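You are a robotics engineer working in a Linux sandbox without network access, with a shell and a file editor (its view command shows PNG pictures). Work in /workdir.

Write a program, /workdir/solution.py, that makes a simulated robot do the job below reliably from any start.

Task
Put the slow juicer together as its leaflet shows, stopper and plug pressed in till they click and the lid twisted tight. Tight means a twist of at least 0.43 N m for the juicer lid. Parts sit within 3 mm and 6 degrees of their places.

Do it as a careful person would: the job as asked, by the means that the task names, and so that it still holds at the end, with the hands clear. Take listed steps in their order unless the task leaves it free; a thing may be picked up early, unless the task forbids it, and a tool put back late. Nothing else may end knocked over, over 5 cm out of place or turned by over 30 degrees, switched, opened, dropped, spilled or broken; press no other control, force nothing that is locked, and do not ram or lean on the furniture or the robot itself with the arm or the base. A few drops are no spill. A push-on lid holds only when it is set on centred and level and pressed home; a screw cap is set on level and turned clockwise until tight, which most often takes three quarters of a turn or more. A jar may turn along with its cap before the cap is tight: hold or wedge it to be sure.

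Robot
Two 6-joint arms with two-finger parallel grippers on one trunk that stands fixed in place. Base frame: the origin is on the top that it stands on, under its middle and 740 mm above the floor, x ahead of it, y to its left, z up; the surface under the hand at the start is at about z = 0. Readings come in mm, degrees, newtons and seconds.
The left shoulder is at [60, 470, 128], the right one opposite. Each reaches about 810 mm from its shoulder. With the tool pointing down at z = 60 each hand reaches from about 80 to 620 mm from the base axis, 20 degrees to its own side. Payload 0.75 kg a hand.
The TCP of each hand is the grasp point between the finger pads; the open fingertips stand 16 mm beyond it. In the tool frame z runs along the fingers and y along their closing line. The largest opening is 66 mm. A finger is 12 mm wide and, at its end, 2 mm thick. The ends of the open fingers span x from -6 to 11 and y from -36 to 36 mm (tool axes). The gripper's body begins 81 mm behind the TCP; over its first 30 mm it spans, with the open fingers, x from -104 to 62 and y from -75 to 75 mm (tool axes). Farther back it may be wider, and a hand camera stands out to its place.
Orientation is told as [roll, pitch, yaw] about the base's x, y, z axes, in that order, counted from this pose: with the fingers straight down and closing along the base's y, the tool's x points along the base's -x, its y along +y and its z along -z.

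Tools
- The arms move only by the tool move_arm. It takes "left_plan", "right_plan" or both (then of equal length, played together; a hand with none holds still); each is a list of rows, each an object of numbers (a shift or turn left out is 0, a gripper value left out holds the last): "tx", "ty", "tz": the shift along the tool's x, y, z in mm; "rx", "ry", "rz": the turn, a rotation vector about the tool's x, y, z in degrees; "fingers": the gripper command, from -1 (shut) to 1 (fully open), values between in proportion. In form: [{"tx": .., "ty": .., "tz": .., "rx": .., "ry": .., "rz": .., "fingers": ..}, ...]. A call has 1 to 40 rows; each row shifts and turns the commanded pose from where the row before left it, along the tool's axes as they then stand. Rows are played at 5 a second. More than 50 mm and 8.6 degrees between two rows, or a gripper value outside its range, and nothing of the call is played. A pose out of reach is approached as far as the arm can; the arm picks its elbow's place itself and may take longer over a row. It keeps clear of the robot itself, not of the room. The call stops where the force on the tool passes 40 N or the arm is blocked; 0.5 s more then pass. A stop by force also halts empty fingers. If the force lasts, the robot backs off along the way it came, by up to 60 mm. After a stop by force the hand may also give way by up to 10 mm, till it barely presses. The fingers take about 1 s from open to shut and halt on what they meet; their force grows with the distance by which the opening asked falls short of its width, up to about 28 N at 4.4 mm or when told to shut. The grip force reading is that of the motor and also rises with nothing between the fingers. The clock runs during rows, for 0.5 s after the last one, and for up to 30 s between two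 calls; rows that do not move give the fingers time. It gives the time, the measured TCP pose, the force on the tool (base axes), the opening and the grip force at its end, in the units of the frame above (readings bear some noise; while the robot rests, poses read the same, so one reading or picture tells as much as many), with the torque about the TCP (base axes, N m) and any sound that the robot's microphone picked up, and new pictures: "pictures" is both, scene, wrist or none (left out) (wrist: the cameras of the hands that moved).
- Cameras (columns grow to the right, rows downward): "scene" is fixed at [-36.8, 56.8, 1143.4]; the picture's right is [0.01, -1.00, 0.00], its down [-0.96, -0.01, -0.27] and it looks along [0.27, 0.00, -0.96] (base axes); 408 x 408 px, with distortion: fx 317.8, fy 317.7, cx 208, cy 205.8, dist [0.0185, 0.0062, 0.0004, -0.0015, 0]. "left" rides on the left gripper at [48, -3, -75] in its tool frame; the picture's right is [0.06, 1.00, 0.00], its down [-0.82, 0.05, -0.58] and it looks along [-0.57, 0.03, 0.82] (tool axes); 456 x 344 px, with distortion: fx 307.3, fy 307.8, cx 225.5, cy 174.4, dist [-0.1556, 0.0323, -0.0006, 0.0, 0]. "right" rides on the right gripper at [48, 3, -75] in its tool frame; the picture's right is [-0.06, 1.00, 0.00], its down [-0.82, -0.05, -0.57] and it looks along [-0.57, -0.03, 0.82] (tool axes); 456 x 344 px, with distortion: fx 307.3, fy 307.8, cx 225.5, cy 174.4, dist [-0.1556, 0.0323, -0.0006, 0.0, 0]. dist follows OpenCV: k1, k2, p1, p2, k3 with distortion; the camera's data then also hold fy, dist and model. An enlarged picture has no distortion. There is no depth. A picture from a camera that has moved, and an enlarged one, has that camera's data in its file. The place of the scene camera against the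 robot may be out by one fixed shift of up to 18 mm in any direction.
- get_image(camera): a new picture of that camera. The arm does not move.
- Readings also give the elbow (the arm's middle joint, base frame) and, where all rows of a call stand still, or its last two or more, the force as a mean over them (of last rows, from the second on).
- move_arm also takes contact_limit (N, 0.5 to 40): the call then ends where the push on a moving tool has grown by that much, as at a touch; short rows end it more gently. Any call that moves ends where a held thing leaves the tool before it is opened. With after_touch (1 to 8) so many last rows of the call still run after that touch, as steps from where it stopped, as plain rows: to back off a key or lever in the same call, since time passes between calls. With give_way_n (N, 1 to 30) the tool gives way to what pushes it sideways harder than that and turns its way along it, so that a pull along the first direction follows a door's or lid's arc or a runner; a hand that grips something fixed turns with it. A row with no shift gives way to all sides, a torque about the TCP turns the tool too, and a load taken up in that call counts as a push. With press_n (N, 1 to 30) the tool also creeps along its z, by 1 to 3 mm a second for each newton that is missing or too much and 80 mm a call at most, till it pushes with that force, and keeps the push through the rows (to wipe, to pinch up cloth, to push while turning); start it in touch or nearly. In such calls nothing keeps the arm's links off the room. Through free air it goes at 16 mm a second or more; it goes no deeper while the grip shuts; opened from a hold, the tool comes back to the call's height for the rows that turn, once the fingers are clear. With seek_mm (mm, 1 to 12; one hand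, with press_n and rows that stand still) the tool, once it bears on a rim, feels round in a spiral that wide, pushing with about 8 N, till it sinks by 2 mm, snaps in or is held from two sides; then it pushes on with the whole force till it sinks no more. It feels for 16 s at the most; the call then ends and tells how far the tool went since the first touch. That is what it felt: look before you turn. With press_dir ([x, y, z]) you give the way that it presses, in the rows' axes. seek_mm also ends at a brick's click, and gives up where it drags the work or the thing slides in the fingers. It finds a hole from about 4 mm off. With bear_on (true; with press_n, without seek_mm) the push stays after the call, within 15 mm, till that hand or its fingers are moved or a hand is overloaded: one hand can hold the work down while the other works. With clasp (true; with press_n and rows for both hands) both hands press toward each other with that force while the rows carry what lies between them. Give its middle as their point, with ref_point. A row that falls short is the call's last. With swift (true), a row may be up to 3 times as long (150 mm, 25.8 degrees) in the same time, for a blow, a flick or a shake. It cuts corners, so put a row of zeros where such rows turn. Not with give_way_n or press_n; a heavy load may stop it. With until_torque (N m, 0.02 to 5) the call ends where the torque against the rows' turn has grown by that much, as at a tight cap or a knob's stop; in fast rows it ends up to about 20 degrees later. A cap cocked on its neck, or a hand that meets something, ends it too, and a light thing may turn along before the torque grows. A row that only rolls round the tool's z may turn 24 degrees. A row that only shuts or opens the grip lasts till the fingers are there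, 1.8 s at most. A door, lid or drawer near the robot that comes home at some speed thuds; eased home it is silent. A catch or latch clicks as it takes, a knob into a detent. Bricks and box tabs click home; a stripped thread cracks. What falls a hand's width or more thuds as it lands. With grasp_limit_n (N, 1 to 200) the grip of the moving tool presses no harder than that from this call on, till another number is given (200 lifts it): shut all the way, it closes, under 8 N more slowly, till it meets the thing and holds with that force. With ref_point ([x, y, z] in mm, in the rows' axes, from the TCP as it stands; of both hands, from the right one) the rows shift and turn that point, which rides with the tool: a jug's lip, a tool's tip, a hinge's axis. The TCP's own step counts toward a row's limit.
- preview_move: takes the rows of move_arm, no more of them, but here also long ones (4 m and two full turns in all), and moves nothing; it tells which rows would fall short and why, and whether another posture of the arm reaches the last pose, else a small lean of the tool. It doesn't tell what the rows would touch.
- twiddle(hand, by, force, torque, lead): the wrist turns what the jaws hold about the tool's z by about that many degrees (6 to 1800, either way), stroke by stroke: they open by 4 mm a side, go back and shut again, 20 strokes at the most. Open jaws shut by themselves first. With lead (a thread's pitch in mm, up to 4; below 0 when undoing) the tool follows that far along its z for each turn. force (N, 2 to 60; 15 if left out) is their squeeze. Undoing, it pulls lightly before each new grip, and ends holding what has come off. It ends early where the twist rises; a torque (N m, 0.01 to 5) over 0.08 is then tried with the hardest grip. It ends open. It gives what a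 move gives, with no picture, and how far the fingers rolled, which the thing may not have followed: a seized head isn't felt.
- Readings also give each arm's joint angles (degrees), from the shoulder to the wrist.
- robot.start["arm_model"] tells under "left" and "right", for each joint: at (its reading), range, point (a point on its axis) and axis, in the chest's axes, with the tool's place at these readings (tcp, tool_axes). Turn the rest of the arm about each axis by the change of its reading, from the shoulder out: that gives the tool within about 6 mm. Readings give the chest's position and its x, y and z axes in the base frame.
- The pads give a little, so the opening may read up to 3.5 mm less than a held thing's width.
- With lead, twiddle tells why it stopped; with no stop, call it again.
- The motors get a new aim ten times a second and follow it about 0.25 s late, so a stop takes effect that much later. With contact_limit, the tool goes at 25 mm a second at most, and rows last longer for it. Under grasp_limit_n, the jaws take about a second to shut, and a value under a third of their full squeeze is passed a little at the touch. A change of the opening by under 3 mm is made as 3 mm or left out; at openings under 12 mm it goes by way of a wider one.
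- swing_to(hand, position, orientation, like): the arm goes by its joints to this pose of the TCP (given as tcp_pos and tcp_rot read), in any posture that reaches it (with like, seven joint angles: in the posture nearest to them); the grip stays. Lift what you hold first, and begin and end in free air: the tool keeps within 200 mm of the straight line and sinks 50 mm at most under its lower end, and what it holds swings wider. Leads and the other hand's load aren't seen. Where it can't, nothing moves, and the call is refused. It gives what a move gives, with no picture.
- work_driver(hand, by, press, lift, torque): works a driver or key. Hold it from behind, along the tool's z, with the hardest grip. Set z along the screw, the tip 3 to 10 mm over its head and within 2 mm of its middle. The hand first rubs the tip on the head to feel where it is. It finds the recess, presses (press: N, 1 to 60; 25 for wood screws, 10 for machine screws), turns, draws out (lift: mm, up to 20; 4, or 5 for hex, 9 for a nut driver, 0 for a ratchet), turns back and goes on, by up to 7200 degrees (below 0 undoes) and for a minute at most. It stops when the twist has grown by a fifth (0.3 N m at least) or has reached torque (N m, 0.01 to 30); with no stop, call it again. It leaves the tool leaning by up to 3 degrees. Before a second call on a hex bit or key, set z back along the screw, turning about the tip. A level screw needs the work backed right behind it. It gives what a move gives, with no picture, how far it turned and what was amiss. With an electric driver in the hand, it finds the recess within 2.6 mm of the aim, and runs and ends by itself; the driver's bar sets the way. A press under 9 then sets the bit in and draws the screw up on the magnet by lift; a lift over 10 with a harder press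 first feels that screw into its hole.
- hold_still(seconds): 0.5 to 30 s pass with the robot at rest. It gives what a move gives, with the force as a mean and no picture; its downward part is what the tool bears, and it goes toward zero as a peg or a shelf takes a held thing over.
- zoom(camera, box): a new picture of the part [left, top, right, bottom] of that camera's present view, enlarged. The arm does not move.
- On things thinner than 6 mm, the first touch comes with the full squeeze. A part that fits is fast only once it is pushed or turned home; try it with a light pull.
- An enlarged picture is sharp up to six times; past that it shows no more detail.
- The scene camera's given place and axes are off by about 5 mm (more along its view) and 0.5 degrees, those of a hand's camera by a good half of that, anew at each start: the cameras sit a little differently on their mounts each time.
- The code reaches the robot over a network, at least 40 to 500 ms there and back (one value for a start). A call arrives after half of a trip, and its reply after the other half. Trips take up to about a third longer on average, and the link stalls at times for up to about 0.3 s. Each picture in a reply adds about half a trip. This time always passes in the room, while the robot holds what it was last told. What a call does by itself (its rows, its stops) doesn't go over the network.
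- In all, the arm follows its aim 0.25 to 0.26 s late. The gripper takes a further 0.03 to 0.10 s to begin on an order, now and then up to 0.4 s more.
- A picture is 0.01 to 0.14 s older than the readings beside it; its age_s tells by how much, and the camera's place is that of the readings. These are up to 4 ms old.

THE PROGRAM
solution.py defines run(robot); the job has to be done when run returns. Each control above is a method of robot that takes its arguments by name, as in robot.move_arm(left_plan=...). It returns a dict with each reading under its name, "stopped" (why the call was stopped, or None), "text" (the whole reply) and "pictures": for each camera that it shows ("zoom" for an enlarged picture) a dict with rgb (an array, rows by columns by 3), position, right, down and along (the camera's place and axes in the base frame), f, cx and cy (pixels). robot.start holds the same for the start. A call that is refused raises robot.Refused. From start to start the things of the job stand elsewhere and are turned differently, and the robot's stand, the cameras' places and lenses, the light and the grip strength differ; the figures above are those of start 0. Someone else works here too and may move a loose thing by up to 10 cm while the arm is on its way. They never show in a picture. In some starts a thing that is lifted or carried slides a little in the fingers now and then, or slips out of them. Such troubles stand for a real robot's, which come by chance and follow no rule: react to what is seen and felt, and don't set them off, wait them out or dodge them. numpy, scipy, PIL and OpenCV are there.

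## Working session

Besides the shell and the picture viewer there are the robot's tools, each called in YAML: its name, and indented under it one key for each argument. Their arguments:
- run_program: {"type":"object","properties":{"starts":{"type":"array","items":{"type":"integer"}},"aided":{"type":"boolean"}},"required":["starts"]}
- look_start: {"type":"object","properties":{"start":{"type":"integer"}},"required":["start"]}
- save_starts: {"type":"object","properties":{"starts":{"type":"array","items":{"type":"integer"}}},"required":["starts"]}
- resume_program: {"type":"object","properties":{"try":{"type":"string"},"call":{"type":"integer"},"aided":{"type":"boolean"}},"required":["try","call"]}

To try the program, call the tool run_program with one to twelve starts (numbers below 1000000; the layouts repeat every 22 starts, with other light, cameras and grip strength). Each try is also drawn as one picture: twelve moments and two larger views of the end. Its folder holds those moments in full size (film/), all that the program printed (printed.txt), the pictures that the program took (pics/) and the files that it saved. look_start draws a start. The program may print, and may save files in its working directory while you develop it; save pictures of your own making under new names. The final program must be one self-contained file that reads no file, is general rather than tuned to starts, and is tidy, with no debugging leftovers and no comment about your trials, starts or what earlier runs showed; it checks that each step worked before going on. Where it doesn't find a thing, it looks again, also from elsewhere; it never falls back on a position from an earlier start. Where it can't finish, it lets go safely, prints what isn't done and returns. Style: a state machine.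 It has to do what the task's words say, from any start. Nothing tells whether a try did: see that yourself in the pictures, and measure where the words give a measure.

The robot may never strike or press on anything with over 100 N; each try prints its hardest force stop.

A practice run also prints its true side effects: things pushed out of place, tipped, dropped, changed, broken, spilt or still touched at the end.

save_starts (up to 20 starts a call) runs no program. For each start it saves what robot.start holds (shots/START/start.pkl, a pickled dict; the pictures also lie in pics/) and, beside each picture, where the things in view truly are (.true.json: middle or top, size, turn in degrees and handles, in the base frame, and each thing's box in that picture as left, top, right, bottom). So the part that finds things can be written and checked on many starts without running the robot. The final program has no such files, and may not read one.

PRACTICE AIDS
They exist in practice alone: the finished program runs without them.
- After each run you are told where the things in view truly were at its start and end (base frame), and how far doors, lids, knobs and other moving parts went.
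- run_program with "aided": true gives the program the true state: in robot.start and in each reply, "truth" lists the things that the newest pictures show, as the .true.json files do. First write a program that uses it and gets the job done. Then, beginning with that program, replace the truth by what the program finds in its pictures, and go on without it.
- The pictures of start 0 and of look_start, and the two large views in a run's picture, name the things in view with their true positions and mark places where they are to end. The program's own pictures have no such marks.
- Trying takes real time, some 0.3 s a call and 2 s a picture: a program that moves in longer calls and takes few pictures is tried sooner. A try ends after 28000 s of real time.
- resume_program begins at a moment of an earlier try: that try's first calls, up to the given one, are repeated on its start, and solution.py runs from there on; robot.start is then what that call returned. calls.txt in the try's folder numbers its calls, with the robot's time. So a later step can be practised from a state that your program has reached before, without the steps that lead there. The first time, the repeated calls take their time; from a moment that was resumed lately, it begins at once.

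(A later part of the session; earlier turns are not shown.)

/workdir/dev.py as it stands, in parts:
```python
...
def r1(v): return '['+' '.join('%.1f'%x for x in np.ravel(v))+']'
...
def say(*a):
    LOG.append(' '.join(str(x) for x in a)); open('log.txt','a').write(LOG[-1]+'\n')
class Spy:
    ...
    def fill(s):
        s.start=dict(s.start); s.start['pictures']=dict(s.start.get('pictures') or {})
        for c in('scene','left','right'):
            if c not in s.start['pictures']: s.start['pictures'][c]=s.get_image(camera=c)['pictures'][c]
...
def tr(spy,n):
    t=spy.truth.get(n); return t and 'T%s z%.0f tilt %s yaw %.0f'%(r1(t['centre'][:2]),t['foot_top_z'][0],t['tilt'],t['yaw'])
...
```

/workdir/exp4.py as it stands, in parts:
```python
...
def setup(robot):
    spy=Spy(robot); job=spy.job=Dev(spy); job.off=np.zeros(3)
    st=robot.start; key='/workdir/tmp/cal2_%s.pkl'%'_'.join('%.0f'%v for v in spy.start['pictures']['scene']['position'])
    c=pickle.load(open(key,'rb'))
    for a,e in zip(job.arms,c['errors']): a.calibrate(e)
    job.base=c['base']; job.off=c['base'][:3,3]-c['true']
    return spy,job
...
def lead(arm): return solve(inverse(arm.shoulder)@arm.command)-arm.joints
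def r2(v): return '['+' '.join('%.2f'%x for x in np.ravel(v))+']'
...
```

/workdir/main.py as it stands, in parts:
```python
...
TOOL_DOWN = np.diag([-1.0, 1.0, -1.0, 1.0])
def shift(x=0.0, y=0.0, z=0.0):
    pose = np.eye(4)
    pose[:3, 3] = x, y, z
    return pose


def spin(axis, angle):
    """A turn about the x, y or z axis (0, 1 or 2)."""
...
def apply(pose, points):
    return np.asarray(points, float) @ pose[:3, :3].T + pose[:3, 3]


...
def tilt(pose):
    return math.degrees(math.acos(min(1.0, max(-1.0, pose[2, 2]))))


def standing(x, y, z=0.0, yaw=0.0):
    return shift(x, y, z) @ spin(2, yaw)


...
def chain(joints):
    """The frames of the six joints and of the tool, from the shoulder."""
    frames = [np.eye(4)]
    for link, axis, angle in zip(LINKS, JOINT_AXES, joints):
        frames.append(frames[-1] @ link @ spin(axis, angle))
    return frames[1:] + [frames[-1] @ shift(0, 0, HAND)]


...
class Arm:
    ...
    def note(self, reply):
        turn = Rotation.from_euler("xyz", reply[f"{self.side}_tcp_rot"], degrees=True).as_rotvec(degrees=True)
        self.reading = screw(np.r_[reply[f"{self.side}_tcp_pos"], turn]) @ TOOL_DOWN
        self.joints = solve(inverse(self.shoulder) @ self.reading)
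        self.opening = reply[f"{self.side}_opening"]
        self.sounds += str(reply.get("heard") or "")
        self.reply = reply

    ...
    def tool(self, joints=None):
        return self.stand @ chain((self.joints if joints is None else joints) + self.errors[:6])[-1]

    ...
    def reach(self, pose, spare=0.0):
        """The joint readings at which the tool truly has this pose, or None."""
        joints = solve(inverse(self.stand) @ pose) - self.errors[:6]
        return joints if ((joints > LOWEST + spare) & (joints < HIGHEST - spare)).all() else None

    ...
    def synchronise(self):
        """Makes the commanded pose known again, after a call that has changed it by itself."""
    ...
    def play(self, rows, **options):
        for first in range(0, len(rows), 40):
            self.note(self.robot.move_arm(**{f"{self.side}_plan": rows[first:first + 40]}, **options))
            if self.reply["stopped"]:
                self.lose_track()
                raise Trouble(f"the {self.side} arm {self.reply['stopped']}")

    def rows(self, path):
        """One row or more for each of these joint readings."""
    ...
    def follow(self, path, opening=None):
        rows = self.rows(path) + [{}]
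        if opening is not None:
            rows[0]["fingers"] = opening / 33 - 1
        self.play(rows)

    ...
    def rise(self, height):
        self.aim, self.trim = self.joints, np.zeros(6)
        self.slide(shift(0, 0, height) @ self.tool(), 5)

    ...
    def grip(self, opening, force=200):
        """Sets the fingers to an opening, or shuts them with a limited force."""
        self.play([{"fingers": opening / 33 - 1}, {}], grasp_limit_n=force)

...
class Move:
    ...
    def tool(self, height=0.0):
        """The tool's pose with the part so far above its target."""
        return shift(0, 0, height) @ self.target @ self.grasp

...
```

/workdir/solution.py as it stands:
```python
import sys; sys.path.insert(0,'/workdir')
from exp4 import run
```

resume_program:
  try: "017_start2"
  call: 256
  aided: true

```text
start 2: the program crashed; ended at 493 s after 11 calls; force stops 1, the hardest at 40 N; side effects: sj stopper is still touched; picture: runs/019_start2/film.png
truly, at the start (base frame, mm): juicer base middle [370.0, -70.0, 69.0], turned -90.0 degrees; juice cup middle [185.0, -383.0, 35.0], turned 1.0 degrees; pulp cup middle [291.0, -330.0, 35.0], turned 14.0 degrees; foam sieve middle [221.0, -174.0, 12.0], turned -157.0 degrees; juicer drum middle [525.0, 190.0, 25.0], turned -90.0 degrees; shaft seal middle [518.0, -45.0, 5.0], turned -54.0 degrees; wiper cage middle [457.0, -325.0, 28.0], turned -94.0 degrees; juice strainer middle [636.0, -415.0, 33.0], turned 118.0 degrees; juicer auger middle [493.0, -447.0, 35.0], turned -176.0 degrees; feed hopper middle [525.0, -200.0, 18.0], turned -90.0 degrees; food pusher middle [104.0, 69.0, 40.0], turned -53.0 degrees; drip stopper middle [498.0, -106.0, 11.0], turned 148.0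 degrees; pulp plug middle [237.0, -11.0, 11.0], turned -87.0 degrees; juicer lid middle [346.0, 214.0, 46.0], turned 169.0 degrees; locking bone middle [285.0, 480.0, 11.0], turned -90.0 degrees; puzzle slider middle [375.0, 480.0, 14.0], turned -90.0 degrees
truly, at the end (base frame, mm): juicer base middle [370.0, -70.0, 69.0], turned -90.0 degrees; juice cup middle [370.0, 63.0, 47.0], turned 87.0 degrees; pulp cup middle [369.0, -202.0, 47.0], turned 15.0 degrees; foam sieve middle [370.0, 63.0, 80.0], turned -113.0 degrees; juicer drum middle [370.0, -71.0, 130.0], turned -91.0 degrees; shaft seal middle [518.0, -45.0, 5.0], turned -54.0 degrees; wiper cage middle [457.0, -325.0, 28.0], turned -94.0 degrees; juice strainer middle [636.0, -415.0, 33.0], turned 118.0 degrees; juicer auger middle [493.0, -447.0, 35.0], turned -176.0 degrees; feed hopper middle [525.0, -200.0, 18.0], turned -90.0 degrees; food pusher middle [104.0, 69.0, 40.0], turned -53.0 degrees; drip stopper middle [371.0, 6.0, 133.0], turned 103.0 degrees; pulp plug middle [237.0, -11.0, 11.0], turned -87.0 degrees; juicer lid middle [346.0, 214.0, 46.0], turned 169.0 degrees; puzzle board middle [360.0, 810.0, 33.0], turned -90.0 degrees; juicer leaflet middle [684.0, -70.0, 133.0], turned -90.0 degrees
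Traceback (most recent call last):
  File "/workdir/exp4.py", line 25, in run
    press(arm,(2.5,0,28),f); show(arm,f)
    ~~~~~^^^^^^^^^^^^^^^^^^
  File "/workdir/exp4.py", line 20, in press
    arm.play(arm.rows([arm.aim])+[{},{}])
    ~~~~~~~~^^^^^^^^^^^^^^^^^^^^^^^^^^^^^
  File "/workdir/main.py", line 618, in play
    raise Trouble(f"the {self.side} arm {self.reply['stopped']}")
main.Trouble: the right arm stopped in row 3 (right hand): the force on the tool passed its limit at 40 N (the readings are from after the stop); the commanded pose is now the measured one
```

```bash
cd /workdir; cat runs/019_start2/log.txt | cut -c1-420
```

```text
sync lead [-0.02 -1.30 -0.12 0.06 -0.02 -0.02] have [-0.02 0.59 1.07 -1.17 4.17 0.11] sag [-1.89 -1.18] [-1.27] F [7.9 11.8 5.7] tips [375.1 6.2 128.4]
['stopped', 'text', 'time_s', 'left_tcp_pos', 'left_tcp_rot', 'left_force', 'left_wrist_torque', 'left_opening', 'left_finger_force', 'left_joint angles', 'left_elbow', 'right_tcp_pos', 'right_tcp_rot', 'right_force', 'right_wrist_torque', 'right_opening', 'right_finger_force', 'right_joint angles', 'right_elbow', 'chest position', 'chest axes', 'stops so far', 'truth', 'pictures']
5 lead [-0.03 -1.33 -0.61 -0.37 0.18 0.05] have [-0.45 -0.32 -0.52 -0.62 -1.85 -0.21] sag [-1.02 -0.09] [-1.27] F [-4.3 -5.2 -3.2] tips [376.0 5.7 128.4]
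10 lead [-0.08 0.22 0.81 -0.60 0.56 -0.01] have [-0.62 1.77 1.74 -4.21 3.91 -0.28] sag [-1.54 -0.94] [-1.27] F [5.6 9.9 15.1] tips [376.8 5.0 128.3]
14 lead [-0.17 0.13 0.45 -0.74 0.54 0.08] have [-0.71 1.84 2.03 -4.79 5.28 -0.28] sag [-1.71 -1.58] [-1.27] F [8.3 14.1 16.1] tips [376.6 4.4 128.2]
17 lead [-0.22 0.36 0.04 -0.91 0.75 0.03] have [-0.70 1.34 1.21 -3.95 2.36 -0.25] sag [-0.98 -1.17] [-1.27] F [2.6 5.6 11.2] tips [376.6 4.5 128.3]
20 lead [-0.36 1.50 0.63 -0.84 1.00 -0.03] have [-1.02 2.80 2.70 -6.27 5.70 -0.33] sag [-1.30 -2.07] [-1.27] F [8.2 14.7 24.1] tips [376.7 4.4 128.3]
23 lead [-0.36 1.37 0.35 -1.01 0.88 0.06] have [-2.07 1.32 0.31 -5.23 -2.90 -0.16] sag [0.05 0.04] [-1.27] F [-9.7 -9.4 9.7] tips [376.6 4.5 128.2]
    [11] MOVED stopper [370.0 8.0 132.0] [371.0 6.0 133.0] 2
    [11] None stopped in row 3 (right hand): the force on the tool passed its limit at 40 N (the readings are from after the stop); the commanded pose is now the measured one
```

```bash
cd /workdir; cat > exp5.py <<'E'
from exp4 import *
def run(robot):
    spy,job=setup(robot); arm=job.arms[0]
    arm.synchronise()
    pose=standing(370,8,260,57)@spin(1,-10)@TOOL_DOWN
    q=arm.reach(pose); say(r1(q))
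    arm.follow([arm.aim+(q-arm.aim)*k/12 for k in range(1,13)])
    D=[]
    def sh(tag):
        D.append(dict(cmd=arm.command.copy(),q=arm.joints.copy(),F=arm.reply['right_force'],M=arm.reply['right_wrist_torque']))
        say(tag,'dq',r2(arm.joints-q),'lead',r2(lead(arm)),'F',r1(arm.reply['right_force']),'M',r2(arm.reply['right_wrist_torque']))
    sh('0')
    for j,steps in ((1,(.4,.4,.4,.4,.4,.4,.4,-.4,-.4,-.4,-.4,-.4,-.4,-.4,-.4,.6,.6)),(2,(.2,.2,.2,.2,.2,-.2,-.2,-.2,-.2,-.2,-.2,-.2,.4)),(4,(.2,.2,.2,-.2,-.2,-.2,-.2))):
        for d in steps:
            arm.trim[j]+=d; arm.play(arm.rows([arm.aim])+[{},{}]); sh('%d %.1f'%(j,d))
    for _ in range(3): arm.play([{},{},{}]); sh('still')
    say(arm.reply['text'][:1500])
    pickle.dump(D,open('D.pkl','wb'))
E
echo "import sys; sys.path.insert(0,'/workdir')
from exp5 import run" > solution.py
```

```text
(no output)
```

run_program:
  starts: [2]

```text
start 2: the program crashed; ended at 1 s after 1 calls; force stops 0; side effects: none; picture: runs/020_start2/film.png
truly, at the start (base frame, mm): juicer base middle [370.0, -70.0, 69.0], turned -90.0 degrees; juice cup middle [185.0, -383.0, 35.0], turned 1.0 degrees; pulp cup middle [291.0, -330.0, 35.0], turned 14.0 degrees; foam sieve middle [221.0, -174.0, 12.0], turned -157.0 degrees; juicer drum middle [525.0, 190.0, 25.0], turned -90.0 degrees; shaft seal middle [518.0, -45.0, 5.0], turned -54.0 degrees; wiper cage middle [457.0, -325.0, 28.0], turned -94.0 degrees; juice strainer middle [636.0, -415.0, 33.0], turned 118.0 degrees; juicer auger middle [493.0, -447.0, 35.0], turned -176.0 degrees; feed hopper middle [525.0, -200.0, 18.0], turned -90.0 degrees; food pusher middle [104.0, 69.0, 40.0], turned -53.0 degrees; drip stopper middle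 [498.0, -106.0, 11.0], turned 148.0 degrees; pulp plug middle [237.0, -11.0, 11.0], turned -87.0 degrees; juicer lid middle [346.0, 214.0, 46.0], turned 169.0 degrees; locking bone middle [285.0, 480.0, 11.0], turned -90.0 degrees; puzzle slider middle [375.0, 480.0, 14.0], turned -90.0 degrees
truly, at the end (base frame, mm): juicer base middle [370.0, -70.0, 69.0], turned -90.0 degrees; juice cup middle [185.0, -383.0, 35.0], turned 1.0 degrees; pulp cup middle [291.0, -330.0, 35.0], turned 14.0 degrees; foam sieve middle [221.0, -174.0, 12.0], turned -157.0 degrees; juicer drum middle [525.0, 190.0, 25.0], turned -90.0 degrees; shaft seal middle [518.0, -45.0, 5.0], turned -54.0 degrees; wiper cage middle [457.0, -325.0, 28.0], turned -94.0 degrees; juice strainer middle [636.0, -415.0, 33.0], turned 118.0 degrees; juicer auger middle [493.0, -447.0, 35.0], turned -176.0 degrees; feed hopper middle [525.0, -200.0, 18.0], turned -90.0 degrees; food pusher middle [104.0, 69.0, 40.0], turned -53.0 degrees; drip stopper middle [498.0, -106.0, 11.0], turned 148.0 degrees; pulp plug middle [237.0, -11.0, 11.0], turned -87.0 degrees; juicer lid middle [346.0, 214.0, 46.0], turned 169.0 degrees; locking bone middle [285.0, 480.0, 11.0], turned -90.0 degrees; puzzle slider middle [375.0, 480.0, 14.0], turned -90.0 degrees
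Traceback (most recent call last):
  File "/workdir/exp5.py", line 6, in run
    q=arm.reach(pose); say(r1(q))
                           ~~^^^
  File "/workdir/dev.py", line 4, in r1
    def r1(v): return '['+' '.join('%.1f'%x for x in np.ravel(v))+']'
                          ~~~~~~~~^^^^^^^^^^^^^^^^^^^^^^^^^^^^^^^
  File "/workdir/dev.py", line 4, in <genexpr>
    def r1(v): return '['+' '.join('%.1f'%x for x in np.ravel(v))+']'
                                   ~~~~~~^~
TypeError: must be real number, not NoneType
```

```bash
cd /workdir; cat runs/020_start2/log.txt | cut -c1-200
```

```text
cat: runs/020_start2/log.txt: No such file or directory
```

```bash
cd /workdir; python - <<'E'
s=open('exp5.py').read()
s=s.replace("""    pose=standing(370,8,260,57)@spin(1,-10)@TOOL_DOWN
    q=arm.reach(pose); say(r1(q))""","""    q=np.array([57.,33,42,0,95,0]); say(r1(arm.tool(q)[:3,3]))""")
open('exp5.py','w').write(s)
from main import *
print((shift(60,-470,128)@chain(np.array([57.,33,42,0,95,0]))[-1])[:3,3])
E
sed -i 's/57.,33,42,0,95,0/57.,27,42,0,100,0/' exp5.py; python -c "
from main import *
print((shift(60,-470,128)@chain(np.array([57.,27,42,0,100,0]))[-1])[:3,3])"
```

```text
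[353.10688276 -18.65498059 227.90243354]
[336.58743191 -44.09270417 279.5419636 ]
```

run_program:
  starts: [2]
  aided: true

```text
start 2: the program ran to its end; ended at 52 s after 42 calls; force stops 0; side effects: none; picture: runs/021_start2/film.png
truly, at the start (base frame, mm): juicer base middle [370.0, -70.0, 69.0], turned -90.0 degrees; juice cup middle [185.0, -383.0, 35.0], turned 1.0 degrees; pulp cup middle [291.0, -330.0, 35.0], turned 14.0 degrees; foam sieve middle [221.0, -174.0, 12.0], turned -157.0 degrees; juicer drum middle [525.0, 190.0, 25.0], turned -90.0 degrees; shaft seal middle [518.0, -45.0, 5.0], turned -54.0 degrees; wiper cage middle [457.0, -325.0, 28.0], turned -94.0 degrees; juice strainer middle [636.0, -415.0, 33.0], turned 118.0 degrees; juicer auger middle [493.0, -447.0, 35.0], turned -176.0 degrees; feed hopper middle [525.0, -200.0, 18.0], turned -90.0 degrees; food pusher middle [104.0, 69.0, 40.0], turned -53.0 degrees; drip stopper middle [498.0, -106.0, 11.0], turned 148.0 degrees; pulp plug middle [237.0, -11.0, 11.0], turned -87.0 degrees; juicer lid middle [346.0, 214.0, 46.0], turned 169.0 degrees; locking bone middle [285.0, 480.0, 11.0], turned -90.0 degrees; puzzle slider middle [375.0, 480.0, 14.0], turned -90.0 degrees
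truly, at the end (base frame, mm): juicer base middle [370.0, -70.0, 69.0], turned -90.0 degrees; pulp cup middle [291.0, -330.0, 35.0], turned 14.0 degrees; foam sieve middle [221.0, -174.0, 12.0], turned -157.0 degrees; juicer drum middle [525.0, 190.0, 25.0], turned -90.0 degrees; shaft seal middle [518.0, -45.0, 5.0], turned -54.0 degrees; wiper cage middle [457.0, -325.0, 28.0], turned -94.0 degrees; juice strainer middle [636.0, -415.0, 33.0], turned 118.0 degrees; juicer auger middle [493.0, -447.0, 35.0], turned -176.0 degrees; feed hopper middle [525.0, -200.0, 18.0], turned -90.0 degrees; food pusher middle [104.0, 69.0, 40.0], turned -53.0 degrees; drip stopper middle [498.0, -106.0, 11.0], turned 148.0 degrees; pulp plug middle [237.0, -11.0, 11.0], turned -87.0 degrees; juicer lid middle [346.0, 214.0, 46.0], turned 169.0 degrees; locking bone middle [285.0, 480.0, 11.0], turned -90.0 degrees; puzzle slider middle [375.0, 480.0, 14.0], turned -90.0 degrees; locking bone middle [285.0, 565.0, 11.0], turned -90.0 degrees
```

```bash
cd /workdir; cat runs/021_start2/log.txt | cut -c1-200
```

```text
[341.5 -41.9 281.7]
0 dq [-0.27 0.49 -0.16 0.05 0.27 -0.26] lead [0.40 -0.43 -0.39 0.00 -0.47 0.20] F [-12.2 -19.3 -11.7] M [-0.24 0.22 -0.02]
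1 0.4 dq [-0.25 1.43 -1.07 0.06 0.45 -0.34] lead [0.38 -0.96 0.52 -0.01 -0.65 0.27] F [-12.2 -20.7 -15.1] M [0.28 -0.12 0.06]
1 0.4 dq [-0.03 1.71 -1.11 0.04 0.20 -0.22] lead [0.16 -0.85 0.56 0.01 -0.40 0.16] F [-5.5 -9.7 -5.1] M [0.09 0.01 0.04]
1 0.4 dq [0.02 2.37 -1.24 0.03 0.57 -0.17] lead [0.11 -1.10 0.69 0.02 -0.77 0.11] F [-12.5 -21.3 -13.6] M [0.31 -0.16 0.02]
1 0.4 dq [0.02 2.30 -0.90 0.03 0.00 -0.18] lead [0.11 -0.63 0.35 0.02 -0.20 0.11] F [4.1 6.1 8.8] M [-0.26 0.18 0.02]
1 0.4 dq [0.04 3.16 -1.20 0.02 0.45 -0.16] lead [0.09 -1.09 0.65 0.03 -0.65 0.09] F [-12.4 -20.1 -12.6] M [0.21 -0.16 0.01]
1 0.4 dq [0.09 3.06 -0.99 0.03 0.23 -0.21] lead [0.04 -0.60 0.44 0.02 -0.43 0.14] F [2.4 2.6 6.6] M [-0.26 0.20 0.05]
1 0.4 dq [0.08 3.78 -1.04 0.03 0.46 -0.21] lead [0.05 -0.91 0.49 0.02 -0.66 0.15] F [-3.9 -8.0 -2.5] M [0.03 0.00 0.00]
1 -0.4 dq [0.07 3.78 -0.88 0.03 0.20 -0.22] lead [0.06 -1.32 0.33 0.02 -0.40 0.15] F [0.0 -0.8 -0.2] M [0.03 0.09 0.04]
1 -0.4 dq [0.10 3.72 -0.46 0.13 -0.06 -0.17] lead [0.03 -1.65 -0.09 -0.08 -0.14 0.11] F [8.9 14.4 9.2] M [-0.25 0.03 -0.04]
1 -0.4 dq [0.10 3.74 -0.55 0.13 0.10 -0.17] lead [0.03 -2.08 -0.00 -0.08 -0.30 0.11] F [-1.9 -3.7 -5.1] M [0.26 -0.09 0.05]
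1 -0.4 dq [0.10 3.58 -0.33 0.13 -0.15 -0.18] lead [0.03 -2.32 -0.22 -0.08 -0.05 0.11] F [9.8 12.7 6.1] M [-0.24 0.24 0.03]
1 -0.4 dq [0.13 3.34 -0.44 0.13 -0.09 -0.15] lead [0.00 -2.47 -0.11 -0.07 -0.11 0.08] F [14.7 23.2 12.4] M [-0.31 0.10 -0.02]
1 -0.4 dq [0.10 3.09 -0.74 0.25 0.15 -0.25] lead [0.03 -2.63 0.19 -0.20 -0.35 0.19] F [13.2 21.9 10.9] M [-0.31 0.11 -0.06]
1 -0.4 dq [0.14 2.79 -0.94 0.23 0.35 -0.11] lead [-0.01 -2.73 0.39 -0.18 -0.55 0.05] F [10.1 15.5 6.5] M [-0.13 0.11 0.02]
1 -0.4 dq [0.00 2.36 -0.73 0.35 0.28 -0.23] lead [0.13 -2.69 0.18 -0.30 -0.48 0.17] F [10.2 17.0 6.9] M [-0.29 0.09 -0.06]
1 0.6 dq [-0.03 2.29 -0.14 0.36 0.05 -0.27] lead [0.16 -2.02 -0.41 -0.30 -0.25 0.20] F [-4.0 -7.2 -9.0] M [0.29 -0.12 -0.01]
1 0.6 dq [0.04 2.43 -0.48 0.24 0.05 -0.22] lead [0.09 -1.56 -0.07 -0.19 -0.25 0.15] F [9.8 14.9 10.2] M [-0.23 0.23 0.03]
2 0.2 dq [0.05 2.36 0.05 0.24 -0.31 -0.21] lead [0.08 -1.49 -0.40 -0.19 0.11 0.14] F [7.1 10.2 5.8] M [-0.08 0.14 0.04]
2 0.2 dq [0.04 2.30 -0.08 0.24 0.18 -0.21] lead [0.09 -1.43 -0.07 -0.19 -0.38 0.15] F [-4.6 -7.8 -6.5] M [0.13 0.01 0.05]
2 0.2 dq [0.04 2.31 -0.12 0.24 0.21 -0.21] lead [0.09 -1.44 0.17 -0.19 -0.41 0.15] F [2.1 1.8 0.6] M [-0.15 0.19 0.02]
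2 0.2 dq [0.05 2.21 0.07 0.24 -0.08 -0.21] lead [0.08 -1.34 0.18 -0.19 -0.12 0.15] F [0.4 0.9 0.0] M [0.22 -0.08 0.04]
2 0.2 dq [0.03 2.21 0.40 0.24 -0.20 -0.22] lead [0.10 -1.34 0.05 -0.19 0.00 0.16] F [7.9 12.7 10.3] M [-0.25 0.19 -0.01]
2 -0.2 dq [0.03 2.19 0.44 0.24 -0.23 -0.22] lead [0.10 -1.33 -0.19 -0.19 0.03 0.16] F [-1.2 -2.3 -2.3] M [0.24 -0.08 -0.01]
2 -0.2 dq [0.03 2.21 0.40 0.24 -0.20 -0.22] lead [0.10 -1.34 -0.35 -0.19 0.00 0.16] F [-1.5 -0.7 -2.3] M [0.24 -0.13 -0.01]
2 -0.2 dq [0.05 2.20 0.53 0.24 -0.62 -0.20] lead [0.08 -1.33 -0.68 -0.19 0.42 0.14] F [10.4 14.5 10.4] M [-0.24 0.25 0.04]
2 -0.2 dq [0.06 2.19 0.52 0.24 -0.61 -0.19] lead [0.07 -1.32 -0.87 -0.19 0.41 0.13] F [0.4 0.9 -1.5] M [0.23 -0.05 0.00]
2 -0.2 dq [0.05 2.19 -0.62 0.24 0.23 -0.20] lead [0.08 -1.33 0.07 -0.19 -0.43 0.14] F [-10.0 -15.8 -12.8] M [0.27 -0.09 0.01]
2 -0.2 dq [0.07 2.27 -1.39 0.24 0.71 -0.19] lead [0.06 -1.41 0.64 -0.19 -0.91 0.12] F [-11.7 -19.2 -14.4] M [0.28 -0.07 0.05]
2 -0.2 dq [0.08 2.30 -0.58 0.24 -0.32 -0.17] lead [0.05 -1.44 -0.37 -0.19 0.12 0.11] F [10.6 16.3 10.9] M [-0.22 0.24 0.02]
2 0.4 dq [0.09 2.27 -0.47 0.24 -0.29 -0.17] lead [0.04 -1.40 -0.08 -0.19 0.09 0.11] F [8.0 14.5 10.0] M [-0.02 0.06 0.01]
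4 0.2 dq [0.10 2.24 0.19 0.23 -0.43 -0.16] lead [0.03 -1.37 -0.74 -0.18 0.43 0.10] F [3.7 3.8 0.0] M [0.27 -0.09 0.03]
4 0.2 dq [0.06 2.29 0.00 0.24 0.21 -0.19] lead [0.07 -1.42 -0.55 -0.19 -0.01 0.13] F [-3.5 -5.8 -5.9] M [0.27 -0.09 0.04]
4 0.2 dq [0.07 2.35 -0.17 0.24 0.31 -0.18] lead [0.06 -1.49 -0.38 -0.19 0.09 0.12] F [-2.7 -5.4 -5.5] M [0.29 -0.13 0.00]
4 -0.2 dq [0.09 2.26 -0.46 0.25 0.51 -0.26] lead [0.04 -1.39 -0.09 -0.20 -0.31 0.20] F [-9.3 -14.4 -12.6] M [0.31 -0.15 -0.02]
4 -0.2 dq [0.10 2.23 -0.60 0.25 0.47 -0.25] lead [0.03 -1.36 0.05 -0.20 -0.47 0.19] F [-10.3 -15.9 -11.6] M [0.28 -0.12 -0.01]
4 -0.2 dq [0.10 2.22 -0.52 0.25 -0.20 -0.26] lead [0.03 -1.36 -0.03 -0.20 0.00 0.19] F [9.3 12.8 10.1] M [-0.23 0.27 0.03]
4 -0.2 dq [0.10 2.15 -0.36 0.25 -0.29 -0.25] lead [0.03 -1.28 -0.19 -0.20 -0.11 0.19] F [7.4 11.8 9.1] M [-0.18 0.22 0.05]
still dq [0.11 2.31 -0.64 0.25 -0.07 -0.25] lead [0.02 -1.44 0.09 -0.20 -0.33 0.18] F [-7.2 -10.9 -8.3] M [0.31 -0.07 0.04]
still dq [0.11 2.21 -0.49 0.25 -0.22 -0.25] lead [0.02 -1.34 -0.06 -0.20 -0.18 0.18] F [-6.1 -9.4 -7.8] M [0.29 -0.07 0.05]
still dq [0.11 2.26 -0.62 0.25 -0.14 -0.24] lead [0.02 -1.39 0.07 -0.20 -0.26 0.18] F [-5.2 -7.8 -6.6] M [0.22 -0.05 0.06]
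time_s: 52.1
left_tcp_pos: [299.7, 469.5, 326.2]
left_tcp_rot: [0.2, 0.6, 0.0]
left_force: [0.9, 0.6, -0.1]
left_mean force: [-0.43, 0.01, -0.26]
left_wrist_torque: [0.0, 0.01, -0.01]
left_opening: 65.9
left_finger_force: 0.0
left_joint angles: [0.2, -19.2, 0.0, 90.8, -0.2, 109.1, 0.1]
left_elbow: [18.1, 469.9, 431.0]
right_tcp_pos: [338.9, -37.1, 262.9]
right_tcp_rot: [0.2, -9.5, 57.4]
right_force: [-5.2, -7.8, -6.6]
right_mean force: [-5.29, -9.15, -7.11]
right_wrist_torque: [0.22, -0.05, 0.06]
right_opening: 65.9
right_finger_force: 0.0
right_joint angles: [57.1, 29.4, 0.0, 41.2, 0.2, 100.0, -0.3]
right_elbow: [167.9, -303.1, 360.0]
right joints allow a turn about the tool's z of: [170.0, -170.0]
chest position: [0.0, 0.1, 127.9]
chest axes: [[1.0, 0.0, 0.0], [0.0, 1.0, 0.0], [0.0, 0.0, 1.0]]
```

```bash
cd /workdir
cat > exp6.py <<'E'
from exp4 import *
def run(robot):
    spy,job=setup(robot); arm=job.arms[0]; foot=np.array([2.5,0,17.5])
    arm.synchronise(); say('q',r1(arm.joints))
    def sh(tag): say(tag,'foot',r1(apply(arm.tool(),foot)-job.base[:3,3]),'tilt %.1f'%(180-tilt(arm.tool())),'F',r1(arm.reply['right_force']),arm.reply.get('right_mean force'),arm.opening,tr(spy,'seal'),'t',spy.t)
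    sh('start'); arm.grip(0,200); sh('grip')
    for f in (6,9,12,15,18,21,24):
        d=arm.tool()[:3,:3].T@-UP
        arm.note(spy.move_arm(right_plan=[{}]*12,press_n=f,press_dir=d.tolist())); sh(f)
        if f==6: say([l for l in arm.reply['text'].split('\n') if not l.startswith(('time_s','left_','right_','chest','truth'))])
        if arm.reply['stopped'] or apply(arm.tool(),foot)[2]<111.5: break
    arm.synchronise(); sh('sync'); arm.grip(40); arm.rise(50); spy.get_image(camera='right'); sh('end')
E
echo "import sys; sys.path.insert(0,'/workdir')
from exp6 import run" > solution.py
```

```text
(no output)
```

resume_program:
  try: "017_start5"
  call: 261
  aided: true

```text
start 5: the program ran to its end; ended at 470 s after 16 calls; force stops 0; side effects: none; picture: runs/022_start5/film.png
truly, at the start (base frame, mm): juicer base middle [285.0, -52.0, 69.0], turned -93.0 degrees; juice cup middle [261.0, -330.0, 35.0], turned -107.0 degrees; pulp cup middle [242.0, -459.0, 35.0], turned 1.0 degrees; foam sieve middle [75.0, -294.0, 12.0], turned 123.0 degrees; juicer drum middle [460.0, 116.0, 25.0], turned -84.0 degrees; shaft seal middle [445.0, -127.0, 5.0], turned -67.0 degrees; wiper cage middle [387.0, -355.0, 28.0], turned -90.0 degrees; juice strainer middle [526.0, -365.0, 33.0], turned 171.0 degrees; juicer auger middle [353.0, -486.0, 35.0], turned 125.0 degrees; feed hopper middle [455.0, -229.0, 18.0], turned -95.0 degrees; food pusher middle [104.0, 128.0, 40.0], turned -88.0 degrees; drip stopper middle [120.0, -31.0, 11.0], turned 37.0 degrees; pulp plug middle [83.0, -102.0, 11.0], turned -142.0 degrees; juicer lid middle [235.0, 268.0, 46.0], turned -169.0 degrees; puzzle slider middle [325.0, 480.0, 14.0], turned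 -90.0 degrees; puzzle wheel middle [445.0, 535.0, 11.0], turned -90.0 degrees
truly, at the end (base frame, mm): juicer base middle [285.0, -52.0, 69.0], turned -93.0 degrees; juice cup middle [291.0, 78.0, 47.0], turned -59.0 degrees; pulp cup middle [278.0, -183.0, 47.0], turned 57.0 degrees; foam sieve middle [292.0, 79.0, 80.0], turned 141.0 degrees; juicer drum middle [284.0, -52.0, 130.0], turned -92.0 degrees; shaft seal middle [285.0, -51.0, 126.0], turned -33.0 degrees; wiper cage middle [387.0, -355.0, 28.0], turned -90.0 degrees; juice strainer middle [526.0, -365.0, 33.0], turned 171.0 degrees; juicer auger middle [353.0, -486.0, 35.0], turned 125.0 degrees; feed hopper middle [455.0, -229.0, 18.0], turned -95.0 degrees; food pusher middle [104.0, 128.0, 40.0], turned -88.0 degrees; drip stopper middle [287.0, 26.0, 130.0], turned 178.0 degrees; pulp plug middle [281.0, -131.0, 130.0], turned -150.0 degrees; juicer lid middle [235.0, 268.0, 46.0], turned -169.0 degrees; puzzle board middle [310.0, 810.0, 33.0], turned -90.0 degrees; hiding cup middle [465.0, 840.0, 21.0], turned -90.0 degrees
```

```bash
cd /workdir; cat runs/022_start5/log.txt | cut -c1-300
```

```text
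q [62.6 25.6 69.3 -0.8 85.6 -7.8]
start foot [0.2 0.6 127.6] tilt 2.1 F [5.8 12.2 8.2] None 22.7 T[284.0 -51.0] z130 tilt 6 yaw -34 t 442.5
grip foot [0.2 0.6 127.6] tilt 2.0 F [7.2 11.8 7.2] [6.84, 12.37, 7.9] 22.0 T[284.0 -51.0] z130 tilt 6 yaw -34 t 443.6
6 foot [0.3 0.9 127.3] tilt 1.4 F [1.9 2.2 7.4] [4.17, 7.97, 10.96] 22.0 T[285.0 -51.0] z130 tilt 5 yaw -34 t 446.6
["right joints allow a turn about the tool's z of: [180.0, -160.0]"]
9 foot [0.0 1.3 127.0] tilt 1.1 F [4.2 8.4 16.3] [4.05, 7.73, 15.77] 22.0 T[285.0 -51.0] z130 tilt 5 yaw -34 t 449.6
12 foot [0.1 1.2 126.5] tilt 1.0 F [3.5 8.4 19.9] [3.07, 7.51, 18.64] 22.0 T[285.0 -51.0] z130 tilt 5 yaw -34 t 452.6
15 foot [0.2 0.9 126.0] tilt 0.8 F [3.8 6.0 20.9] [3.13, 7.01, 21.18] 22.0 T[284.0 -51.0] z129 tilt 4 yaw -34 t 455.6
    [10] MOVED seal [284.0 -51.0 136.0] [284.0 -51.0 133.0] 5
18 foot [0.0 1.0 124.7] tilt 0.4 F [2.3 4.4 24.3] [2.17, 5.34, 24.31] 22.0 T[284.0 -51.0] z128 tilt 5 yaw -34 t 458.6
21 foot [0.7 3.3 117.0] tilt 0.6 F [0.2 3.4 24.6] [1.22, 4.57, 25.08] 22.0 T[284.0 -51.0] z126 tilt 5 yaw -34 t 461.6
    [12] MOVED seal [284.0 -51.0 133.0] [285.0 -51.0 126.0] 5
24 foot [1.1 4.0 108.0] tilt 0.8 F [1.7 3.4 30.7] [1.68, 4.42, 28.75] 20.3 T[285.0 -51.0] z121 tilt 5 yaw -33 t 464.6
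sync foot [1.3 3.8 108.1] tilt 0.9 F [1.1 0.6 1.2] None 20.2 T[285.0 -51.0] z121 tilt 5 yaw -33 t 465.5
end foot [2.2 2.7 154.4] tilt 0.4 F [-2.0 -2.6 -7.6] None 40.1 T[285.0 -51.0] z121 tilt 5 yaw -33 t 469.5
```

```bash
cd /workdir
cat > exp7.py <<'E'
from exp4 import *
def run(robot):
    spy,job=setup(robot); arm=job.arms[0]
    arm.synchronise(); say('q',r1(arm.joints))
    def sh(tag): say(tag,'q6 %.1f lead %.1f'%(arm.joints[5],lead(arm)[5]),'tips',r1(apply(arm.tool(),(0,0,16))-job.base[:3,3]),'tilt %.1f'%(180-tilt(arm.tool())),'F',r1(arm.reply['right_force']),'M',arm.reply['right_wrist_torque'],arm.opening,arm.reply['right_finger_force'],tr(spy,'lid'),spy.truth['drum']['yaw'])
    sh('start'); say(spy.truth['lid'])
    def roll(d): arm.follow([arm.aim+(0,0,0,0,0,d*k/n) for n in [1+int(abs(d)/8)] for k in range(1,n+1)])
    roll(-150); sh('back'); arm.grip(0,200); sh('grip'); step=20; base=0
    for k in range(45):
        roll(step); sh(step); M=abs(arm.reply['right_wrist_torque'][2])
        if k>=7: step=5
        if M>0.25: step=2
        if M>0.85: break
    arm.synchronise(); sh('sync'); arm.grip(66); sh('open'); arm.rise(70); spy.get_image(camera='right'); sh('end')
E
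echo "import sys; sys.path.insert(0,'/workdir')
from exp7 import run" > solution.py
```

```text
(no output)
```

resume_program:
  try: "017_start0"
  call: 504
  aided: true

```text
start 0: the program ran to its end; ended at 796 s after 51 calls; force stops 0; side effects: none; picture: runs/023_start0/film.png
truly, at the start (base frame, mm): juicer base middle [320.0, -70.0, 69.0], turned -90.0 degrees; juice cup middle [201.0, -329.0, 35.0], turned 66.0 degrees; pulp cup middle [373.0, -517.0, 35.0], turned -116.0 degrees; foam sieve middle [182.0, 53.0, 12.0], turned 157.0 degrees; juicer drum middle [475.0, 190.0, 25.0], turned -90.0 degrees; shaft seal middle [165.0, -175.0, 5.0], turned 178.0 degrees; wiper cage middle [381.0, -342.0, 28.0], turned -76.0 degrees; juice strainer middle [469.0, -19.0, 33.0], turned -74.0 degrees; juicer auger middle [530.0, -404.0, 35.0], turned 69.0 degrees; feed hopper middle [469.0, -199.0, 18.0], turned -90.0 degrees; food pusher middle [142.0, -114.0, 40.0], turned 36.0 degrees; drip stopper middle [136.0, 168.0, 11.0], turned 76.0 degrees; pulp plug middle [163.0, -227.0, 11.0], turned 69.0 degrees; juicer lid middle [327.0, 261.0, 46.0], turned -6.0 degrees; puzzle slider middle [325.0, 480.0, 14.0], turned -90.0 degrees; locking bone middle [235.0, 480.0, 11.0], turned -90.0 degrees
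truly, at the end (base frame, mm): juicer base middle [320.0, -70.0, 69.0], turned -90.0 degrees; juice cup middle [319.0, 62.0, 47.0], turned 123.0 degrees; pulp cup middle [319.0, -201.0, 47.0], turned -61.0 degrees; foam sieve middle [318.0, 63.0, 80.0], turned 178.0 degrees; juicer drum middle [320.0, -70.0, 130.0], turned -91.0 degrees; juicer auger middle [320.0, -70.0, 154.0], turned 143.0 degrees; feed hopper middle [469.0, -199.0, 18.0], turned -90.0 degrees; food pusher middle [142.0, -114.0, 40.0], turned 36.0 degrees; drip stopper middle [322.0, 8.0, 130.0], turned 54.0 degrees; pulp plug middle [318.0, -149.0, 130.0], turned 86.0 degrees; juicer lid middle [320.0, -70.0, 191.0], turned 118.0 degrees; puzzle board middle [310.0, 810.0, 33.0], turned -90.0 degrees; hiding cup middle [465.0, 840.0, 21.0], turned -90.0 degrees; juicer leaflet middle [634.0, -70.0, 133.0], turned -90.0 degrees; locking bone middle [235.0, 565.0, 11.0], turned -90.0 degrees; wheel knob middle [465.0, 660.0, 11.0], turned -90.0 degrees
```

```bash
cd /workdir; cat runs/023_start0/log.txt | cut -c1-400
```

```text
q [54.6 24.7 57.1 4.6 99.6 4.5]
start q6 4.5 lead -0.0 tips [-0.1 -0.1 201.2] tilt 0.3 F [3.9 6.0 3.3] M [-0.04, -0.06, 0.02] 66.0 0.1 T[320.0 -70.0] z148 tilt 0 yaw -69 -90.0
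{'name': 'juicer lid', 'centre': [320.0, -70.0, 194.0], 'size': [127.0, 127.0, 92.0], 'yaw': -69.0, 'tilt': 0, 'foot_top_z': [148.0, 240.0], 'ref': [320.0, -70.0, 194.0]}
back q6 -145.3 lead -0.3 tips [-0.6 -0.6 200.7] tilt 0.2 F [-4.2 -5.1 -5.0] M [0.36, -0.1, -0.04] 66.0 0.0 T[320.0 -70.0] z148 tilt 0 yaw -69 -90.0
grip q6 -145.6 lead -0.0 tips [-0.5 -0.9 200.7] tilt 0.0 F [-5.1 -6.0 -0.7] M [0.22, -0.21, -0.03] 42.6 28.1 T[320.0 -71.0] z148 tilt 0 yaw -69 -90.0
    [7] MOVED stopper [320.0 8.0 130.0] [322.0 8.0 130.0] 0
    [7] MOVED plug [320.0 -149.0 130.0] [318.0 -149.0 130.0] 0
20 q6 -125.9 lead 0.5 tips [-0.8 -0.5 200.5] tilt 0.1 F [-1.4 -2.2 -0.1] M [0.0, 0.1, 0.15] 42.6 27.8 T[320.0 -71.0] z148 tilt 0 yaw -89 -91.0
20 q6 -106.2 lead 0.7 tips [-0.8 -0.5 199.9] tilt 0.1 F [3.6 8.0 5.5] M [-0.38, 0.03, 0.17] 42.6 27.7 T[320.0 -71.0] z147 tilt 0 yaw -108 -91.0
20 q6 -86.0 lead 0.6 tips [-0.8 -0.3 199.6] tilt 0.1 F [-4.2 -5.2 0.1] M [0.29, -0.18, 0.08] 42.6 27.6 T[320.0 -71.0] z147 tilt 0 yaw -128 -91.0
20 q6 -66.2 lead 0.7 tips [-0.8 -0.5 199.2] tilt 0.1 F [2.2 2.3 0.4] M [-0.14, -0.01, 0.12] 42.6 28.1 T[320.0 -71.0] z147 tilt 0 yaw -148 -91.0
20 q6 -46.1 lead 0.6 tips [-0.6 -0.6 199.0] tilt 0.1 F [-2.4 -2.7 0.9] M [0.23, -0.09, 0.11] 42.6 28.5 T[320.0 -71.0] z146 tilt 0 yaw -169 -91.0
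    [12] MOVED lid [320.0 -70.0 194.0] [320.0 -71.0 192.0] 0
20 q6 -25.7 lead 0.3 tips [-0.4 -0.7 198.8] tilt 0.1 F [1.3 0.6 -0.3] M [0.18, -0.05, 0.13] 42.6 28.4 T[320.0 -71.0] z146 tilt 0 yaw 171 -91.0
20 q6 -5.9 lead 0.4 tips [-0.4 -0.7 198.6] tilt 0.1 F [-0.5 -1.6 -0.5] M [0.21, -0.11, 0.11] 42.6 27.8 T[320.0 -71.0] z146 tilt 0 yaw 151 -91.0
20 q6 13.1 lead 1.5 tips [-0.4 -0.8 198.5] tilt 0.1 F [-8.1 -12.2 -6.5] M [0.34, -0.23, 0.37] 42.6 27.5 T[320.0 -71.0] z146 tilt 0 yaw 132 -91.0
2 q6 14.9 lead 1.7 tips [-0.5 -0.9 198.6] tilt 0.2 F [-9.0 -12.8 -7.1] M [0.32, -0.32, 0.39] 42.6 28.1 T[320.0 -71.0] z146 tilt 0 yaw 131 -91.0
2 q6 16.9 lead 1.6 tips [-0.6 -0.8 198.5] tilt 0.1 F [0.3 -1.1 0.7] M [-0.07, 0.17, 0.5] 42.6 28.0 T[320.0 -71.0] z146 tilt 0 yaw 129 -91.0
2 q6 18.3 lead 2.2 tips [-0.8 -0.9 198.6] tilt 0.2 F [-9.0 -13.3 -5.8] M [0.24, -0.24, 0.55] 42.6 28.2 T[319.0 -71.0] z145 tilt 0 yaw 127 -91.0
2 q6 20.3 lead 2.3 tips [-0.9 -0.9 198.6] tilt 0.3 F [-2.7 -5.2 -1.0] M [0.21, -0.31, 0.59] 42.6 28.0 T[319.0 -71.0] z145 tilt 0 yaw 125 -91.0
2 q6 21.9 lead 2.6 tips [-0.9 -0.9 198.6] tilt 0.2 F [-8.1 -12.5 -3.6] M [0.17, -0.28, 0.64] 42.6 27.5 T[319.0 -71.0] z145 tilt 0 yaw 124 -91.0
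2 q6 23.7 lead 2.8 tips [-0.9 -0.8 198.5] tilt 0.2 F [-0.7 -2.7 0.1] M [-0.09, 0.2, 0.75] 42.6 28.4 T[319.0 -71.0] z145 tilt 0 yaw 122 -91.0
2 q6 26.3 lead 2.3 tips [-0.9 -0.8 198.4] tilt 0.2 F [3.4 3.7 1.5] M [-0.15, -0.07, 0.64] 42.9 28.2 T[319.0 -71.0] z145 tilt 0 yaw 122 -91.0
2 q6 28.4 lead 2.1 tips [-0.8 -0.8 198.5] tilt 0.2 F [-4.0 -7.8 -1.4] M [0.14, 0.05, 0.65] 42.9 28.0 T[319.0 -71.0] z145 tilt 0 yaw 122 -91.0
2 q6 30.2 lead 2.3 tips [-0.7 -0.8 198.6] tilt 0.3 F [-1.7 -3.2 0.1] M [-0.01, 0.2, 0.6] 42.9 27.8 T[319.0 -71.0] z145 tilt 0 yaw 122 -91.0
2 q6 32.8 lead 1.8 tips [-0.8 -0.9 198.5] tilt 0.3 F [-8.9 -13.5 -5.7] M [0.22, -0.28, 0.49] 42.9 27.8 T[319.0 -71.0] z145 tilt 0 yaw 122 -91.0
2 q6 35.1 lead 1.4 tips [-0.6 -0.7 198.6] tilt 0.2 F [-2.1 -4.0 -0.2] M [0.14, 0.05, 0.43] 42.6 27.6 T[320.0 -71.0] z145 tilt 0 yaw 122 -91.0
2 q6 37.6 lead 0.9 tips [-0.7 -0.8 198.5] tilt 0.3 F [-6.1 -9.4 -2.4] M [0.19, -0.27, 0.17] 42.3 26.8 T[320.0 -71.0] z145 tilt 0 yaw 122 -91.0
5 q6 42.3 lead 1.2 tips [-0.6 -0.6 198.4] tilt 0.2 F [-1.4 -2.7 -0.3] M [-0.07, -0.02, 0.4] 41.7 25.1 T[320.0 -71.0] z145 tilt 0 yaw 122 -91.0
2 q6 43.4 lead 2.2 tips [-0.5 -0.6 198.5] tilt 0.2 F [-2.0 -5.5 0.2] M [0.15, 0.11, 0.64] 41.7 24.8 T[320.0 -71.0] z145 tilt 0 yaw 122 -91.0
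2 q6 44.7 lead 2.8 tips [-0.5 -0.6 198.5] tilt 0.2 F [-4.9 -8.5 -0.6] M [0.21, -0.27, 0.68] 41.7 25.2 T[320.0 -71.0] z145 tilt 0 yaw 122 -91.0
2 q6 46.9 lead 2.7 tips [-0.5 -0.7 198.5] tilt 0.3 F [-2.4 -6.0 0.8] M [0.22, -0.25, 0.75] 41.7 25.3 T[320.0 -71.0] z145 tilt 0 yaw 120 -91.0
2 q6 48.7 lead 2.8 tips [-0.7 -0.7 198.6] tilt 0.3 F [1.8 -0.9 0.2] M [0.26, 0.12, 0.82] 41.7 25.2 T[320.0 -71.0] z145 tilt 0 yaw 119 -91.0
2 q6 50.8 lead 2.7 tips [-1.2 -0.9 198.8] tilt 0.4 F [-6.1 -10.2 -2.3] M [0.14, -0.22, 0.73] 41.7 25.4 T[320.0 -71.0] z145 tilt 0 yaw 119 -91.0
2 q6 52.8 lead 2.7 tips [-1.0 -0.8 198.7] tilt 0.4 F [0.7 -1.1 -0.3] M [0.16, 0.07, 0.81] 42.0 26.4 T[320.0 -71.0] z145 tilt 0 yaw 119 -91.0
2 q6 54.9 lead 2.6 tips [-1.0 -0.6 198.7] tilt 0.3 F [2.6 1.7 3.2] M [0.18, 0.04, 0.79] 42.3 27.1 T[320.0 -71.0] z145 tilt 0 yaw 119 -91.0
2 q6 57.1 lead 2.5 tips [-1.7 -0.7 198.7] tilt 0.4 F [5.3 6.8 6.2] M [-0.48, 0.21, 0.73] 42.6 27.1 T[320.0 -71.0] z145 tilt 0 yaw 119 -91.0
2 q6 59.2 lead 2.4 tips [-1.9 -0.6 198.5] tilt 0.4 F [-3.9 -6.4 -0.4] M [0.17, -0.07, 0.72] 42.6 27.8 T[320.0 -70.0] z145 tilt 0 yaw 119 -91.0
2 q6 60.9 lead 2.7 tips [-2.5 -0.4 198.4] tilt 0.5 F [5.8 7.9 8.1] M [-0.37, 0.17, 0.69] 42.6 27.3 T[320.0 -70.0] z145 tilt 0 yaw 119 -91.0
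2 q6 64.5 lead 1.1 tips [-3.9 0.1 198.6] tilt 0.6 F [-3.6 -2.7 -0.5] M [-0.02, 0.05, 0.28] 42.3 26.1 T[320.0 -70.0] z145 tilt 0 yaw 119 -91.0
2 q6 66.3 lead 1.3 tips [-4.3 0.5 198.6] tilt 0.5 F [-3.2 -3.7 0.6] M [-0.08, 0.37, 0.42] 42.0 25.7 T[320.0 -70.0] z145 tilt 0 yaw 119 -91.0
2 q6 68.3 lead 1.2 tips [-4.9 0.8 198.7] tilt 0.6 F [-4.9 -2.7 -0.4] M [-0.07, 0.03, 0.33] 41.7 24.7 T[320.0 -70.0] z145 tilt 0 yaw 119 -91.0
2 q6 70.1 lead 1.5 tips [-5.4 1.2 198.7] tilt 0.6 F [-3.5 -0.6 0.1] M [-0.06, 0.2, 0.44] 41.4 24.1 T[321.0 -70.0] z145 tilt 0 yaw 119 -91.0
2 q6 71.9 lead 1.7 tips [-5.9 1.6 199.0] tilt 0.6 F [-2.0 1.3 1.5] M [-0.24, 0.26, 0.49] 41.1 23.2 T[321.0 -70.0] z145 tilt 1 yaw 119 -91.0
2 q6 73.6 lead 2.0 tips [-6.2 1.8 199.1] tilt 0.6 F [-0.6 3.9 3.2] M [-0.23, 0.1, 0.56] 41.1 23.3 T[321.0 -70.0] z145 tilt 1 yaw 119 -91.0
2 q6 75.2 lead 2.4 tips [-6.8 2.0 199.0] tilt 0.6 F [0.3 4.6 5.7] M [-0.23, 0.1, 0.65] 41.1 23.2 T[321.0 -70.0] z145 tilt 1 yaw 119 -91.0
2 q6 77.2 lead 2.3 tips [-7.2 2.3 199.1] tilt 0.5 F [1.2 6.4 6.2] M [-0.3, 0.15, 0.64] 41.1 23.9 T[321.0 -70.0] z145 tilt 1 yaw 119 -91.0
2 q6 79.6 lead 2.0 tips [-7.9 2.9 199.0] tilt 0.6 F [-0.6 4.6 4.2] M [-0.28, 0.08, 0.61] 40.5 28.0 T[321.0 -70.0] z145 tilt 1 yaw 119 -91.0
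2 q6 80.7 lead 2.8 tips [-8.3 3.1 199.0] tilt 0.6 F [5.3 12.3 13.9] M [-0.6, 0.18, 0.89] 40.5 27.8 T[321.0 -70.0] z145 tilt 1 yaw 118 -91.0
sync q6 80.6 lead 0.1 tips [-8.4 3.0 199.0] tilt 0.6 F [2.9 4.7 3.3] M [0.05, -0.33, -0.01] 40.5 28.3 T[321.0 -70.0] z145 tilt 1 yaw 118 -91.0
open q6 80.6 lead 0.1 tips [-8.7 3.0 198.8] tilt 0.7 F [2.9 4.2 3.3] M [0.01, -0.08, -0.02] 65.4 0.0 T[320.0 -70.0] z145 tilt 0 yaw 118 -91.0
end q6 81.1 lead -0.1 tips [-8.5 2.8 265.1] tilt 1.4 F [-10.1 -14.7 -10.5] M [0.02, -0.1, -0.06] 65.4 0.1 T[320.0 -70.0] z145 tilt 0 yaw 118 -91.0
```

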